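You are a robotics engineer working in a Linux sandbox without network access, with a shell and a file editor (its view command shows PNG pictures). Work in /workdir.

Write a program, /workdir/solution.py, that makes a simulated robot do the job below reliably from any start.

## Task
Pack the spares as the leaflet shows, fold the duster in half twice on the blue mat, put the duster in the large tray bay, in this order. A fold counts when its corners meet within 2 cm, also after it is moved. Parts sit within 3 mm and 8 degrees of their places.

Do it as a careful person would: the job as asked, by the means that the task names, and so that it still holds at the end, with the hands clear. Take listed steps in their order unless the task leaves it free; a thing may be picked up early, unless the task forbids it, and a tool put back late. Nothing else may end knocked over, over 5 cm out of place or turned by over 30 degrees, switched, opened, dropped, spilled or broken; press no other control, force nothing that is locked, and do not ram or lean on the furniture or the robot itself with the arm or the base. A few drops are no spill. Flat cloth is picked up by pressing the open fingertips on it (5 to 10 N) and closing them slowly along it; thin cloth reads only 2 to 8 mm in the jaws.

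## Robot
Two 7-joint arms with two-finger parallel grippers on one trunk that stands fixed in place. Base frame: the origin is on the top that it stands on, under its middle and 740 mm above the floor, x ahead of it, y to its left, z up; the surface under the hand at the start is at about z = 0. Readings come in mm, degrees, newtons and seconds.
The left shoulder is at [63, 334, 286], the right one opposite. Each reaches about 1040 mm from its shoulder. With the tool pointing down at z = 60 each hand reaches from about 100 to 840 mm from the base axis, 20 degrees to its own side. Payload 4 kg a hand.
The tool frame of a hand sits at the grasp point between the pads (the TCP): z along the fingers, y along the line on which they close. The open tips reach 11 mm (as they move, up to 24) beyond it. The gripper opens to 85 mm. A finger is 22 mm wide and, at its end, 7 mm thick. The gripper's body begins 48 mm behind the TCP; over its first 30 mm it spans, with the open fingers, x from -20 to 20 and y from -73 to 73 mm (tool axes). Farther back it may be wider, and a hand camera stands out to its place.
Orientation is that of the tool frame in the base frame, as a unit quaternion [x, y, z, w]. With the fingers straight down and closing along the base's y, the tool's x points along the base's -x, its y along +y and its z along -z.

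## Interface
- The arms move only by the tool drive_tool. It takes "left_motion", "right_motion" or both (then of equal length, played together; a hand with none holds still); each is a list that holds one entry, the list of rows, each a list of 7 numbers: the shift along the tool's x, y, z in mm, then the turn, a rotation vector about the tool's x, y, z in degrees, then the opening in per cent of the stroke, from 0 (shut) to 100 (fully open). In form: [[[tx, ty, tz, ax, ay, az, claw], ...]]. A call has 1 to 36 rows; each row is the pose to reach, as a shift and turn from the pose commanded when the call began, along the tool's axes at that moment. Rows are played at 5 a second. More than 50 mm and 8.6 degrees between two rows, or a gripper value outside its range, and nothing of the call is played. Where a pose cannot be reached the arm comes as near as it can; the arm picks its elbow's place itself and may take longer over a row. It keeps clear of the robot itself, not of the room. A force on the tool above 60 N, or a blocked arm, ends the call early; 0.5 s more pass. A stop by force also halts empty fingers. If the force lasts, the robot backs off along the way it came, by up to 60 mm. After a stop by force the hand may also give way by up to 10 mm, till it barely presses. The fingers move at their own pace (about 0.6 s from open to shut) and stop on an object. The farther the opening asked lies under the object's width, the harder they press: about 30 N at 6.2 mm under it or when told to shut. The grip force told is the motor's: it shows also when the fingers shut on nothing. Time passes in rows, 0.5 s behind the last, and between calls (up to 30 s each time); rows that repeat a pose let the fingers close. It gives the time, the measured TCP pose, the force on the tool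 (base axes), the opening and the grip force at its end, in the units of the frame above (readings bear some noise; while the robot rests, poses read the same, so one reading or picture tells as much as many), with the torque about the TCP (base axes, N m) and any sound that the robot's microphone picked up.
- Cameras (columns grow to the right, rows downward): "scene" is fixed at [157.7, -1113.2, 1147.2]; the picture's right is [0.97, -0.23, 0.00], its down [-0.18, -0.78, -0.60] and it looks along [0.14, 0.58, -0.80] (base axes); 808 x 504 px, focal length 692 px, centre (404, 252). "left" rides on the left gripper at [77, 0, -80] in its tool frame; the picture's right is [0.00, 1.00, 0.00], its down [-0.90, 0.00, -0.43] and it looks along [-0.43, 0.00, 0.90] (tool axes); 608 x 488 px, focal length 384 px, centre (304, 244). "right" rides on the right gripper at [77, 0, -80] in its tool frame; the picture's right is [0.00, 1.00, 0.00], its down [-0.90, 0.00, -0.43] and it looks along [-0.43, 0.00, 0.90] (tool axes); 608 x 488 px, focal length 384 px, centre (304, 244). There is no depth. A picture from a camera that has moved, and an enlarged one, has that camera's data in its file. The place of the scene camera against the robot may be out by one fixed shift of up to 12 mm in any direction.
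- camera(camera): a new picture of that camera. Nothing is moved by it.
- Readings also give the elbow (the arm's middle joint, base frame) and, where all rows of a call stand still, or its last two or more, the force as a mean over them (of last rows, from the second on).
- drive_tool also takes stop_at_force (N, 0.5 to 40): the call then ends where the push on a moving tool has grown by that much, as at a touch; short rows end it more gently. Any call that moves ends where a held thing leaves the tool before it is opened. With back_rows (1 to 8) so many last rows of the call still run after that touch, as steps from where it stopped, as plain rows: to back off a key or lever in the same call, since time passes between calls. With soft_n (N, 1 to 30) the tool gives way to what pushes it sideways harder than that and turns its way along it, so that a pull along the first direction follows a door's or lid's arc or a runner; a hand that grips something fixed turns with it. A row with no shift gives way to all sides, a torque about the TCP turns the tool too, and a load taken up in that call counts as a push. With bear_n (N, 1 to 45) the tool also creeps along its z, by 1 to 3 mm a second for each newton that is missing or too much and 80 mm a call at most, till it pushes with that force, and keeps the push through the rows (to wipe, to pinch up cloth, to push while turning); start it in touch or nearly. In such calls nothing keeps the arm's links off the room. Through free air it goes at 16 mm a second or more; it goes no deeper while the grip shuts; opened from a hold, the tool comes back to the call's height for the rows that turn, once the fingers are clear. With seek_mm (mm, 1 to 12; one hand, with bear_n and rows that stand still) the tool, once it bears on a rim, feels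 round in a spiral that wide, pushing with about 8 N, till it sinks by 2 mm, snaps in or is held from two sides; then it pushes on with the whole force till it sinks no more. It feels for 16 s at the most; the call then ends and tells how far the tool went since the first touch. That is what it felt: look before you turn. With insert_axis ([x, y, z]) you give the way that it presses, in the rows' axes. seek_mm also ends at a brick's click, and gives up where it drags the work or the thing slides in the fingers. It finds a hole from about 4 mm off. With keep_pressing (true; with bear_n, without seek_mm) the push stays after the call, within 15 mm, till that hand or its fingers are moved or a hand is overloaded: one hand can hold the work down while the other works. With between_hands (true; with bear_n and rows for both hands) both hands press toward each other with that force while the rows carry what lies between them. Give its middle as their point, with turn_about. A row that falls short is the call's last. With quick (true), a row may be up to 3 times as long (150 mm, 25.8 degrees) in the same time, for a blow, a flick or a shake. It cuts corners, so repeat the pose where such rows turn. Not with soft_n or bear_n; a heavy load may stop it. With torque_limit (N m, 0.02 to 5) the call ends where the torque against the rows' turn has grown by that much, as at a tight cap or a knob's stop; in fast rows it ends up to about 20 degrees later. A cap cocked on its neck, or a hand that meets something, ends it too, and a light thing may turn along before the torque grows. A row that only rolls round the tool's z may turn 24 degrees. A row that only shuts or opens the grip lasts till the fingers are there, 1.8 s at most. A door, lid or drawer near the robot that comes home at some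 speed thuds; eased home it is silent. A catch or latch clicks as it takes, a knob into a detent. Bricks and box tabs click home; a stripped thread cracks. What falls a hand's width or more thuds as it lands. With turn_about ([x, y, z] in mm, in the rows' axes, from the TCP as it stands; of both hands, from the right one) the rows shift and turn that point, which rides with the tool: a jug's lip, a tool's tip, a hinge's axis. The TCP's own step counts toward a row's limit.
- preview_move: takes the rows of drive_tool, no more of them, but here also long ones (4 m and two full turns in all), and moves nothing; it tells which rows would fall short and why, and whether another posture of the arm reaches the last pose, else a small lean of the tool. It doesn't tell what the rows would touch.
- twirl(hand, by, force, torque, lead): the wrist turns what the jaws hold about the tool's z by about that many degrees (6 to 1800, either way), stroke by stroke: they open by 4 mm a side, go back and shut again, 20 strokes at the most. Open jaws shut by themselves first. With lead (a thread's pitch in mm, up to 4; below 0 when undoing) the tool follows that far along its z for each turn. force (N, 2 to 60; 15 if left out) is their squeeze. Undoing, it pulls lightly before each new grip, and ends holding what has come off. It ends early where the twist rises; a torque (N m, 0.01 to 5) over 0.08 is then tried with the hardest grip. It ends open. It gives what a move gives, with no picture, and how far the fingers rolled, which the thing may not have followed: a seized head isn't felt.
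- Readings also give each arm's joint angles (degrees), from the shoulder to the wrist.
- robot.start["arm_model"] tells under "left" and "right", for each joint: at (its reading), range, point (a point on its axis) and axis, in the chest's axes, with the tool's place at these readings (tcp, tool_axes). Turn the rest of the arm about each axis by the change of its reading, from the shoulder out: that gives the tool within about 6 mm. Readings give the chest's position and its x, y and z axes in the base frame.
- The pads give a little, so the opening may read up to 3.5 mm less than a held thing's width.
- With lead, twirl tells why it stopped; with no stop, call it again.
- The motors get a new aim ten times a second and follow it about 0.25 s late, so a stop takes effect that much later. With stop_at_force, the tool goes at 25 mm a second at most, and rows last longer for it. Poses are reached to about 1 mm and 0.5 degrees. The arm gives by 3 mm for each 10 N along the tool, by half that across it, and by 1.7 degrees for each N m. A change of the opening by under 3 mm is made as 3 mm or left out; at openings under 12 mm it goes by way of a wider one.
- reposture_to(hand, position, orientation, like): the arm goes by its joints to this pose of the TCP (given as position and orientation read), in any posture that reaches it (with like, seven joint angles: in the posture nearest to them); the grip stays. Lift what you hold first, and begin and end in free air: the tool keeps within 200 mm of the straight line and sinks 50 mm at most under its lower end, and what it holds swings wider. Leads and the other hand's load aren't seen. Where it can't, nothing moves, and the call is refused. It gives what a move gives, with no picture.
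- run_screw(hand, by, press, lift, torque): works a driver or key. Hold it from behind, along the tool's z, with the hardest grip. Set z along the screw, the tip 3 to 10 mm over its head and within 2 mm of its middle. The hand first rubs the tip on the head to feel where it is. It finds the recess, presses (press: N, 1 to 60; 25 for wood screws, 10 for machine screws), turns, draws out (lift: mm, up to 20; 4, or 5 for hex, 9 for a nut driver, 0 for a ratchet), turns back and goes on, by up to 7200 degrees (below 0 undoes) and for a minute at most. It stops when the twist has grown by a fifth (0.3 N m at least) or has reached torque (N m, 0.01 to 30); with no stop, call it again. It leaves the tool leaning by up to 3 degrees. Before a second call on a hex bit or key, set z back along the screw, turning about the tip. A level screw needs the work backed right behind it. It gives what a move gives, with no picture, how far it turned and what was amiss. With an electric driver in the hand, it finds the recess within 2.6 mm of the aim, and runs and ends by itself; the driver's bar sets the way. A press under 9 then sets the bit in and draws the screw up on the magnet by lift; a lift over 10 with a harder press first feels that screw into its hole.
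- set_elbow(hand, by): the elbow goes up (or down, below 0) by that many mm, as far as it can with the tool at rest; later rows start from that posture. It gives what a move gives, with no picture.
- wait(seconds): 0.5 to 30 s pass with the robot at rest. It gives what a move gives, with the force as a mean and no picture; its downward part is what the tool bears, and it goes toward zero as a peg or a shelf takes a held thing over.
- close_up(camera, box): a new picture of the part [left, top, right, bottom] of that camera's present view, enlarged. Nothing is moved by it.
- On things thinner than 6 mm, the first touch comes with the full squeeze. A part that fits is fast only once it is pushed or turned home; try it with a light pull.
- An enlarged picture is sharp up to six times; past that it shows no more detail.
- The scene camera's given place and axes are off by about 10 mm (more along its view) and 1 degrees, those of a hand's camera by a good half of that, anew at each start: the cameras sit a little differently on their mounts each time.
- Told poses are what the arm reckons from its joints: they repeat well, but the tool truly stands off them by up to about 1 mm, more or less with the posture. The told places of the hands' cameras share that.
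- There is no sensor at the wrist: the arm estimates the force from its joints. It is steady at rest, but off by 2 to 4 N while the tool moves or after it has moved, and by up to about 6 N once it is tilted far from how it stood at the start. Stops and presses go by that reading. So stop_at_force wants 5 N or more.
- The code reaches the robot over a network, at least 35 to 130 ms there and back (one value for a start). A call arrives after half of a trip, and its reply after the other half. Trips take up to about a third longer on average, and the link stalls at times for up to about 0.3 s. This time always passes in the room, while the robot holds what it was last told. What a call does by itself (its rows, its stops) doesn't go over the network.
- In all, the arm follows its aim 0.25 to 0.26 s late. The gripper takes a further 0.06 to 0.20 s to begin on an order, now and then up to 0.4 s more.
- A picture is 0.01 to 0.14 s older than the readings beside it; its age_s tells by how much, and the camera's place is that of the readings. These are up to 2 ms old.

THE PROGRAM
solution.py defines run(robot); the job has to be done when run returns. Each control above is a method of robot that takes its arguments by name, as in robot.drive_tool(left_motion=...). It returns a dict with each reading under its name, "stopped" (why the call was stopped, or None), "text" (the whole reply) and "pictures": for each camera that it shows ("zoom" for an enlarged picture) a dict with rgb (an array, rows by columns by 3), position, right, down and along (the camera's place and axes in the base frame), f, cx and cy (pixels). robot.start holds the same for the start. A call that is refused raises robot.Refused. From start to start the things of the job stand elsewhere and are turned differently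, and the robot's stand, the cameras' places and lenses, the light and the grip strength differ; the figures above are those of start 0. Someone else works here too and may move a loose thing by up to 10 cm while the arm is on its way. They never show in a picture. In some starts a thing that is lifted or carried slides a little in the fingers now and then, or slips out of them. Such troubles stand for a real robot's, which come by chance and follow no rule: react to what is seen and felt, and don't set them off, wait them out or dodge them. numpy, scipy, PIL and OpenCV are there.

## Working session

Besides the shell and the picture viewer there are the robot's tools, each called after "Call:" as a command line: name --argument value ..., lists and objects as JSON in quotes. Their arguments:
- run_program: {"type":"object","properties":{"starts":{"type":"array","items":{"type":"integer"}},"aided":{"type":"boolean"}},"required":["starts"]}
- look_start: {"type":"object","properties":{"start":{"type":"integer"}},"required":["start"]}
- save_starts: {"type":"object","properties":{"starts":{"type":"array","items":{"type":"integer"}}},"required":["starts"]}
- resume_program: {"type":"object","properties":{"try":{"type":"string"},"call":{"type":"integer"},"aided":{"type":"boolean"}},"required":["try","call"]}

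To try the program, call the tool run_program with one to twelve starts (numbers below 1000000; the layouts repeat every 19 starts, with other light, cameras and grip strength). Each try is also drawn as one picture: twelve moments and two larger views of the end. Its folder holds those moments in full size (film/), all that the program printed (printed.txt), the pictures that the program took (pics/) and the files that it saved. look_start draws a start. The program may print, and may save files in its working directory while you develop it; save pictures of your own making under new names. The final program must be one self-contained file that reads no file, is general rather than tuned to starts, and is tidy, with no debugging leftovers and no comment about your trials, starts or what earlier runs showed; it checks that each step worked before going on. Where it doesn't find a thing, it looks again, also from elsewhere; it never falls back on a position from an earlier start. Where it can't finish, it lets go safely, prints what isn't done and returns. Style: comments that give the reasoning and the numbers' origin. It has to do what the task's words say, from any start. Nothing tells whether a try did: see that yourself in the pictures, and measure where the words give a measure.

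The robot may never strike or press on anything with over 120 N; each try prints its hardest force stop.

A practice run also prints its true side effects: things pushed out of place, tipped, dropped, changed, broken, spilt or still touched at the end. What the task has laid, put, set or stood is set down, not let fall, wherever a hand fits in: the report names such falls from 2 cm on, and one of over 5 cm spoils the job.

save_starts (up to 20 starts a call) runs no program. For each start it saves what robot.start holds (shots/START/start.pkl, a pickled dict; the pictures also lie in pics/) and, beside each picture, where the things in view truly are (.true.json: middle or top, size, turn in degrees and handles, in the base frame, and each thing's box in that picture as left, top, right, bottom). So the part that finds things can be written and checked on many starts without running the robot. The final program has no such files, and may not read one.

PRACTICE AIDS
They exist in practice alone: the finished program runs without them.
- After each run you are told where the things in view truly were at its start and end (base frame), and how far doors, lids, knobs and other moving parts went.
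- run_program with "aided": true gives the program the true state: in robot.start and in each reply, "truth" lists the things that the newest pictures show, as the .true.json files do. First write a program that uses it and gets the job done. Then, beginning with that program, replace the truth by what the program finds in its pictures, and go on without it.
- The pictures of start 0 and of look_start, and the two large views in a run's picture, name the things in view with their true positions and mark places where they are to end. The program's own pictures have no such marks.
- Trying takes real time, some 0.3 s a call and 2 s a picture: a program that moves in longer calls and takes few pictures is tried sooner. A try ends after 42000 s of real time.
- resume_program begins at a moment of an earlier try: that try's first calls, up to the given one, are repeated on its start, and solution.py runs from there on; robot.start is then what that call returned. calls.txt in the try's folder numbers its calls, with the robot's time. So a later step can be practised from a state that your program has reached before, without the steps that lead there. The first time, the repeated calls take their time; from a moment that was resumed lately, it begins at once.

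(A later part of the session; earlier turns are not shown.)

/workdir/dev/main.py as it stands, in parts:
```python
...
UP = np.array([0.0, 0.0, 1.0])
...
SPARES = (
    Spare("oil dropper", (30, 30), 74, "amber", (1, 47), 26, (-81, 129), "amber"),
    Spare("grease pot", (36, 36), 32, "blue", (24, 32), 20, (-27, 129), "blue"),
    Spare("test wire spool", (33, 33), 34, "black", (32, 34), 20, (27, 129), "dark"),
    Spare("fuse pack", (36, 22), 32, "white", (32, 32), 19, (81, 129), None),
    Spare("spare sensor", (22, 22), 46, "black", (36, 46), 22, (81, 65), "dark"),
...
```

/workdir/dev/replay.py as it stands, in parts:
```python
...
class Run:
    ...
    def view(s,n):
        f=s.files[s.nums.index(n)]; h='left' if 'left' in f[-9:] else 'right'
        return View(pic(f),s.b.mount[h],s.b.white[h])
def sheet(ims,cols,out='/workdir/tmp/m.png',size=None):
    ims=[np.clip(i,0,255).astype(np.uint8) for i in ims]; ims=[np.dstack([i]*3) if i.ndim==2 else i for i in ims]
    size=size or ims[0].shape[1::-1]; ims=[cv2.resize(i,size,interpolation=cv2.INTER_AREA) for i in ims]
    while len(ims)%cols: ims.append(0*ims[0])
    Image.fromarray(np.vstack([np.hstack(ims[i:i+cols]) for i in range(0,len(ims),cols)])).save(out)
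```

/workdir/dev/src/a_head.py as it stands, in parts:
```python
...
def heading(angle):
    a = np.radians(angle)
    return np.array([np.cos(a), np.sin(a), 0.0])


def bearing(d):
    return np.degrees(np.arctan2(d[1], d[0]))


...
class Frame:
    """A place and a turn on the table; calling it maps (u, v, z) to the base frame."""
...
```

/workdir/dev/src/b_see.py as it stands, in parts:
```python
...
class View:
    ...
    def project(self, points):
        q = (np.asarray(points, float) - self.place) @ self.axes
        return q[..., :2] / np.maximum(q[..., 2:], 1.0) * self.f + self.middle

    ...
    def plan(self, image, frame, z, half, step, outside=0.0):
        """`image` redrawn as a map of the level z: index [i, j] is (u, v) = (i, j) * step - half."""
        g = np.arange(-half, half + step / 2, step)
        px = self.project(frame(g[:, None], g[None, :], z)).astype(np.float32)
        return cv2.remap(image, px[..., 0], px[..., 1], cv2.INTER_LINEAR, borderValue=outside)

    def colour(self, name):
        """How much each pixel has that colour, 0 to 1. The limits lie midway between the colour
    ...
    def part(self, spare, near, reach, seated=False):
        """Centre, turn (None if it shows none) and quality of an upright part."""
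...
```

View /workdir/tmp/m.png

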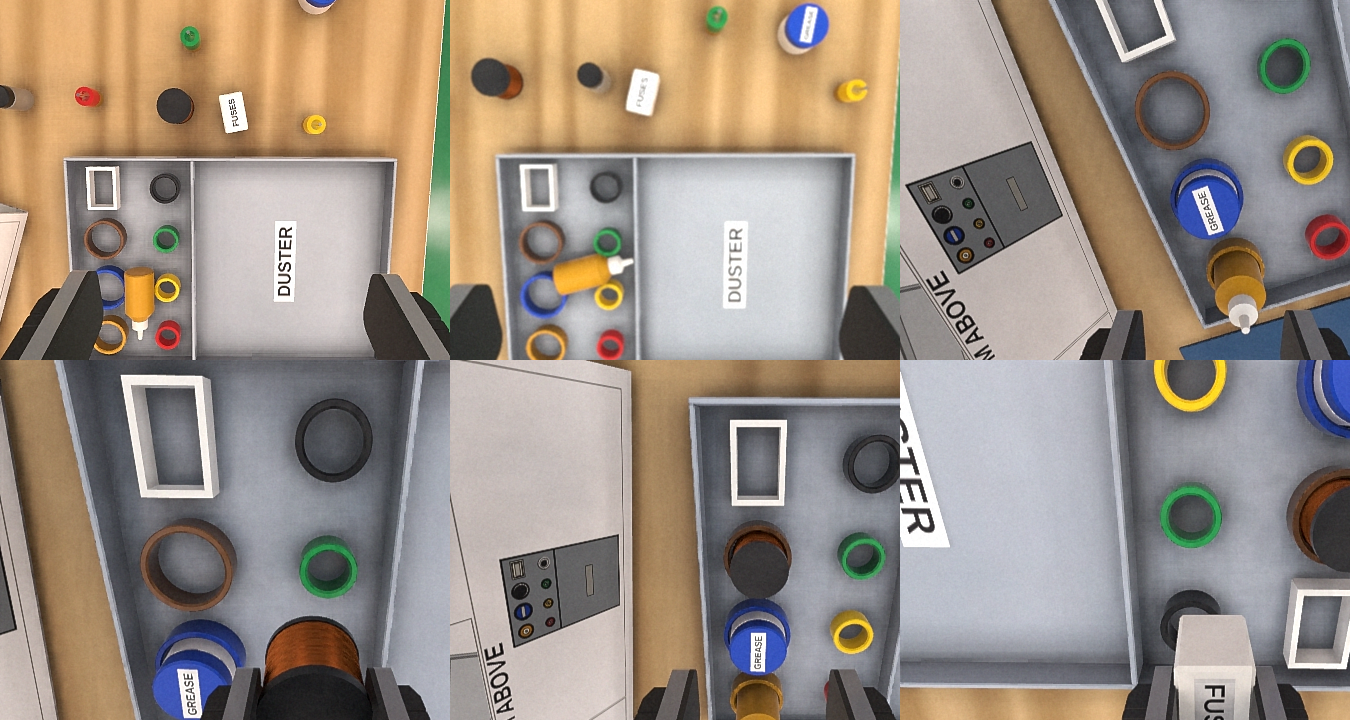

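```bash
cd /workdir; cat > tmp/b.py <<'E'
import sys; sys.path.insert(0,'/workdir/dev')
from replay import *
np.set_printoptions(precision=2,suppress=True,linewidth=170)
def ref(v):
    w=v.colour('wood')>.5; g=(abs(v.rg)<.08)&(abs(v.bg)<.1)&(v.light>4.3)
    return (np.median(v.light[w]) if w.mean()>.02 else np.nan),(np.percentile(v.light[g],50) if g.mean()>.02 else np.nan)
def samp(v,P,r):
    px=np.round(v.project(P)).astype(int); px=px[(px>=0).all(1)&(px[:,0]<608)&(px[:,1]<488)]
    a=np.c_[v.rg[px[:,1],px[:,0]],v.bg[px[:,1],px[:,0]],v.light[px[:,1],px[:,0]]-r]
    return ' '.join('%s[%.2f %.2f %.2f]'%(n,*np.percentile(a[:,i],(10,50,90))) for i,n in enumerate(('rg','bg','l')))
ims=[]
for name,pos in (('037_start2',[(662,-529),(477,-666),(530,-533),(505,-614),(573,-487),(534,-682),(417,-675),(576,-645)]),('037_start4',[(596,-509),(436,-653),(504,-490),(447,-523),(600,-439),(384,-618),(421,-592),(575,-557)])):
    r=Run(name); print(name,r.b.white['right'])
    for k,(sp,p) in enumerate(zip(SPARES,pos)):
        v=r.view(r.nums[8+5*k]); w,g=ref(v)
        c,_,q=v.part(sp,np.array([*p,0.]),8); d=bearing(v.place-c); A=np.linspace(-60,60,15)
        H={0:[(30,10,40),(18,50,60)],1:[(34,4,20)],2:[(28,8,20)],3:[(22,5,25)],4:[(22,4,30)],5:[(18,2,10)],6:[(18,2,10),(18,16,28)],7:[(18,2,10)]}[k]
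        for dia,h0,h1 in H:
            P=np.array([c+dia/2*heading(d+a)+z*UP for a in A for z in np.linspace(h0,h1,6)])
            print(' ',sp.name[:8],h0,samp(v,P,w))
        x,y=v.project(c+20*UP).astype(int); ims.append(v.rgb[y-75:y+75,x-55:x+55])
    v=r.view(r.nums[2]); w,g=ref(v); t=r.b.tray; print('  wood/grey',w,g)
    A=np.linspace(0,360,40)
    for nm,seat,rad in (('brown',(27,129),19.5),('black',(81,65),14),('amber',(-81,129),18),('yellow',(-27,65),12)):
        print(' ',nm,samp(v,np.array([t(*seat,20)+rad*heading(a) for a in A]),w))
    print('  floor rings',samp(v,t(np.linspace(-90,90,30),95+np.zeros(30),4),w)); print('  floor bay',samp(v,t(np.linspace(-90,90,30),-10+np.zeros(30),4),w))
    print('  frame',samp(v,t(81+np.linspace(-18,18,30),115+np.zeros(30),20),w))
r=Run('037_start2'); v=r.view(r.nums[21]); t=r.b.tray
pl=v.plan(v.rgb,Frame(t(81,129),t.yaw),20,30,.25); 
print('frame u profile',(pl[:,120,1][::4]/10).astype(int)); print('frame v profile',(pl[120,:,1][::4]/10).astype(int))
sheet(ims,8,size=(165,225))
E
python tmp/b.py
```

```text
037_start2 [0.98 1.   1.06]
  oil drop 10 rg[0.36 0.41 0.43] bg[-1.18 -0.94 -0.69] l[-0.46 -0.33 -0.22]
  oil drop 50 rg[0.10 0.33 0.38] bg[-1.36 -0.81 -0.12] l[-0.27 -0.16 0.14]
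  grease p 4 rg[0.10 0.12 0.13] bg[-0.15 -0.14 0.00] l[-0.12 0.11 0.20]
  test wir 8 rg[0.66 0.70 0.75] bg[-0.97 -0.87 -0.75] l[-1.27 -1.10 -0.87]
  fuse pac 5 rg[0.05 0.06 0.14] bg[-0.16 -0.09 -0.08] l[0.16 0.44 0.47]
  spare se 4 rg[0.17 0.19 0.21] bg[-0.30 -0.26 -0.23] l[-0.50 -0.32 -0.18]
  green no 2 rg[0.31 0.38 0.43] bg[-0.97 -0.79 -0.57] l[-0.79 -0.67 -0.43]
  yellow n 2 rg[0.28 0.37 0.41] bg[-0.93 -0.74 -0.50] l[-0.61 -0.51 -0.38]
  yellow n 16 rg[0.29 0.31 0.33] bg[-1.77 -1.53 -1.08] l[-0.09 -0.03 0.03]
  red nozz 2 rg[0.31 0.39 0.42] bg[-0.94 -0.75 -0.53] l[-0.67 -0.58 -0.48]
  wood/grey 4.92177 5.162607
  brown rg[0.30 0.36 0.39] bg[-0.37 -0.31 -0.24] l[-0.51 -0.47 -0.41]
  black rg[0.00 0.04 0.06] bg[-0.04 -0.02 0.02] l[-1.06 -1.02 -0.94]
  amber rg[0.20 0.30 0.33] bg[-0.86 -0.66 -0.29] l[-0.59 0.11 0.18]
  yellow rg[0.15 0.19 0.21] bg[-1.45 -1.21 -0.61] l[0.24 0.40 0.43]
  floor rings rg[-0.00 0.01 0.02] bg[-0.01 -0.00 0.01] l[0.20 0.23 0.27]
  floor bay rg[-0.01 -0.00 0.01] bg[-0.01 -0.00 0.01] l[0.28 0.31 0.33]
  frame rg[0.03 0.04 0.04] bg[-0.08 -0.08 -0.07] l[0.60 0.61 0.62]
037_start4 [0.98 1.   1.04]
  oil drop 10 rg[0.34 0.40 0.43] bg[-1.10 -0.91 -0.66] l[-0.46 -0.35 -0.22]
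  oil drop 50 rg[0.10 0.30 0.37] bg[-1.33 -0.62 -0.11] l[-0.29 -0.16 0.12]
  grease p 4 rg[0.10 0.12 0.14] bg[-0.15 -0.13 0.03] l[-0.04 0.09 0.19]
  test wir 8 rg[0.68 0.70 0.76] bg[-0.91 -0.86 -0.78] l[-1.21 -1.06 -0.94]
  fuse pac 5 rg[0.02 0.03 0.12] bg[-0.13 -0.07 -0.06] l[0.19 0.44 0.45]
  spare se 4 rg[0.18 0.19 0.22] bg[-0.31 -0.26 -0.24] l[-0.40 -0.27 -0.22]
  green no 2 rg[0.29 0.36 0.39] bg[-0.85 -0.73 -0.57] l[-0.59 -0.52 -0.40]
  yellow n 2 rg[0.28 0.36 0.41] bg[-0.88 -0.68 -0.46] l[-0.60 -0.51 -0.40]
  yellow n 16 rg[0.29 0.30 0.31] bg[-1.65 -1.52 -1.04] l[-0.09 -0.05 -0.01]
  red nozz 2 rg[0.32 0.40 0.44] bg[-0.92 -0.74 -0.53] l[-0.67 -0.59 -0.50]
  wood/grey 5.136768 5.3123
  brown rg[0.25 0.33 0.39] bg[-0.36 -0.29 -0.17] l[-0.52 -0.48 -0.44]
  black rg[0.01 0.02 0.03] bg[-0.03 -0.01 -0.00] l[-1.11 -1.06 -0.99]
  amber rg[0.22 0.27 0.31] bg[-0.85 -0.62 -0.36] l[-0.44 0.05 0.13]
  yellow rg[0.06 0.08 0.10] bg[-1.12 -1.00 -0.49] l[0.23 0.34 0.39]
  floor rings rg[0.00 0.01 0.02] bg[-0.01 -0.00 0.00] l[0.14 0.18 0.22]
  floor bay rg[-0.01 -0.00 0.00] bg[-0.00 -0.00 0.00] l[0.21 0.22 0.25]
  frame rg[0.02 0.02 0.02] bg[-0.04 -0.04 -0.04] l[0.43 0.43 0.43]
frame u profile [ 8  7  8  8  8  9  9  9 22 24 24 16 15 12  7  7  8  9 10 10 10 11 11 11 11 11 12 12 12 12 12 12 12 12 11 12 11 11 11 10 10 10 10  9  9  8  8  7 23 24 24 19  5  5  5  6
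  5  6 11 18 19]
frame v profile [16 16 16 16 16 15 15 15 14 13 12 11 12 10 24 24 25 14  8  9  9 10 10 10 11 11 11 12 12 12 12 11 11 10 10 10  9  9  8  9 22 23 24 13  8  8  9  9  9  9  9  9  9  8  8  8
  7  7  7 10  9]
```

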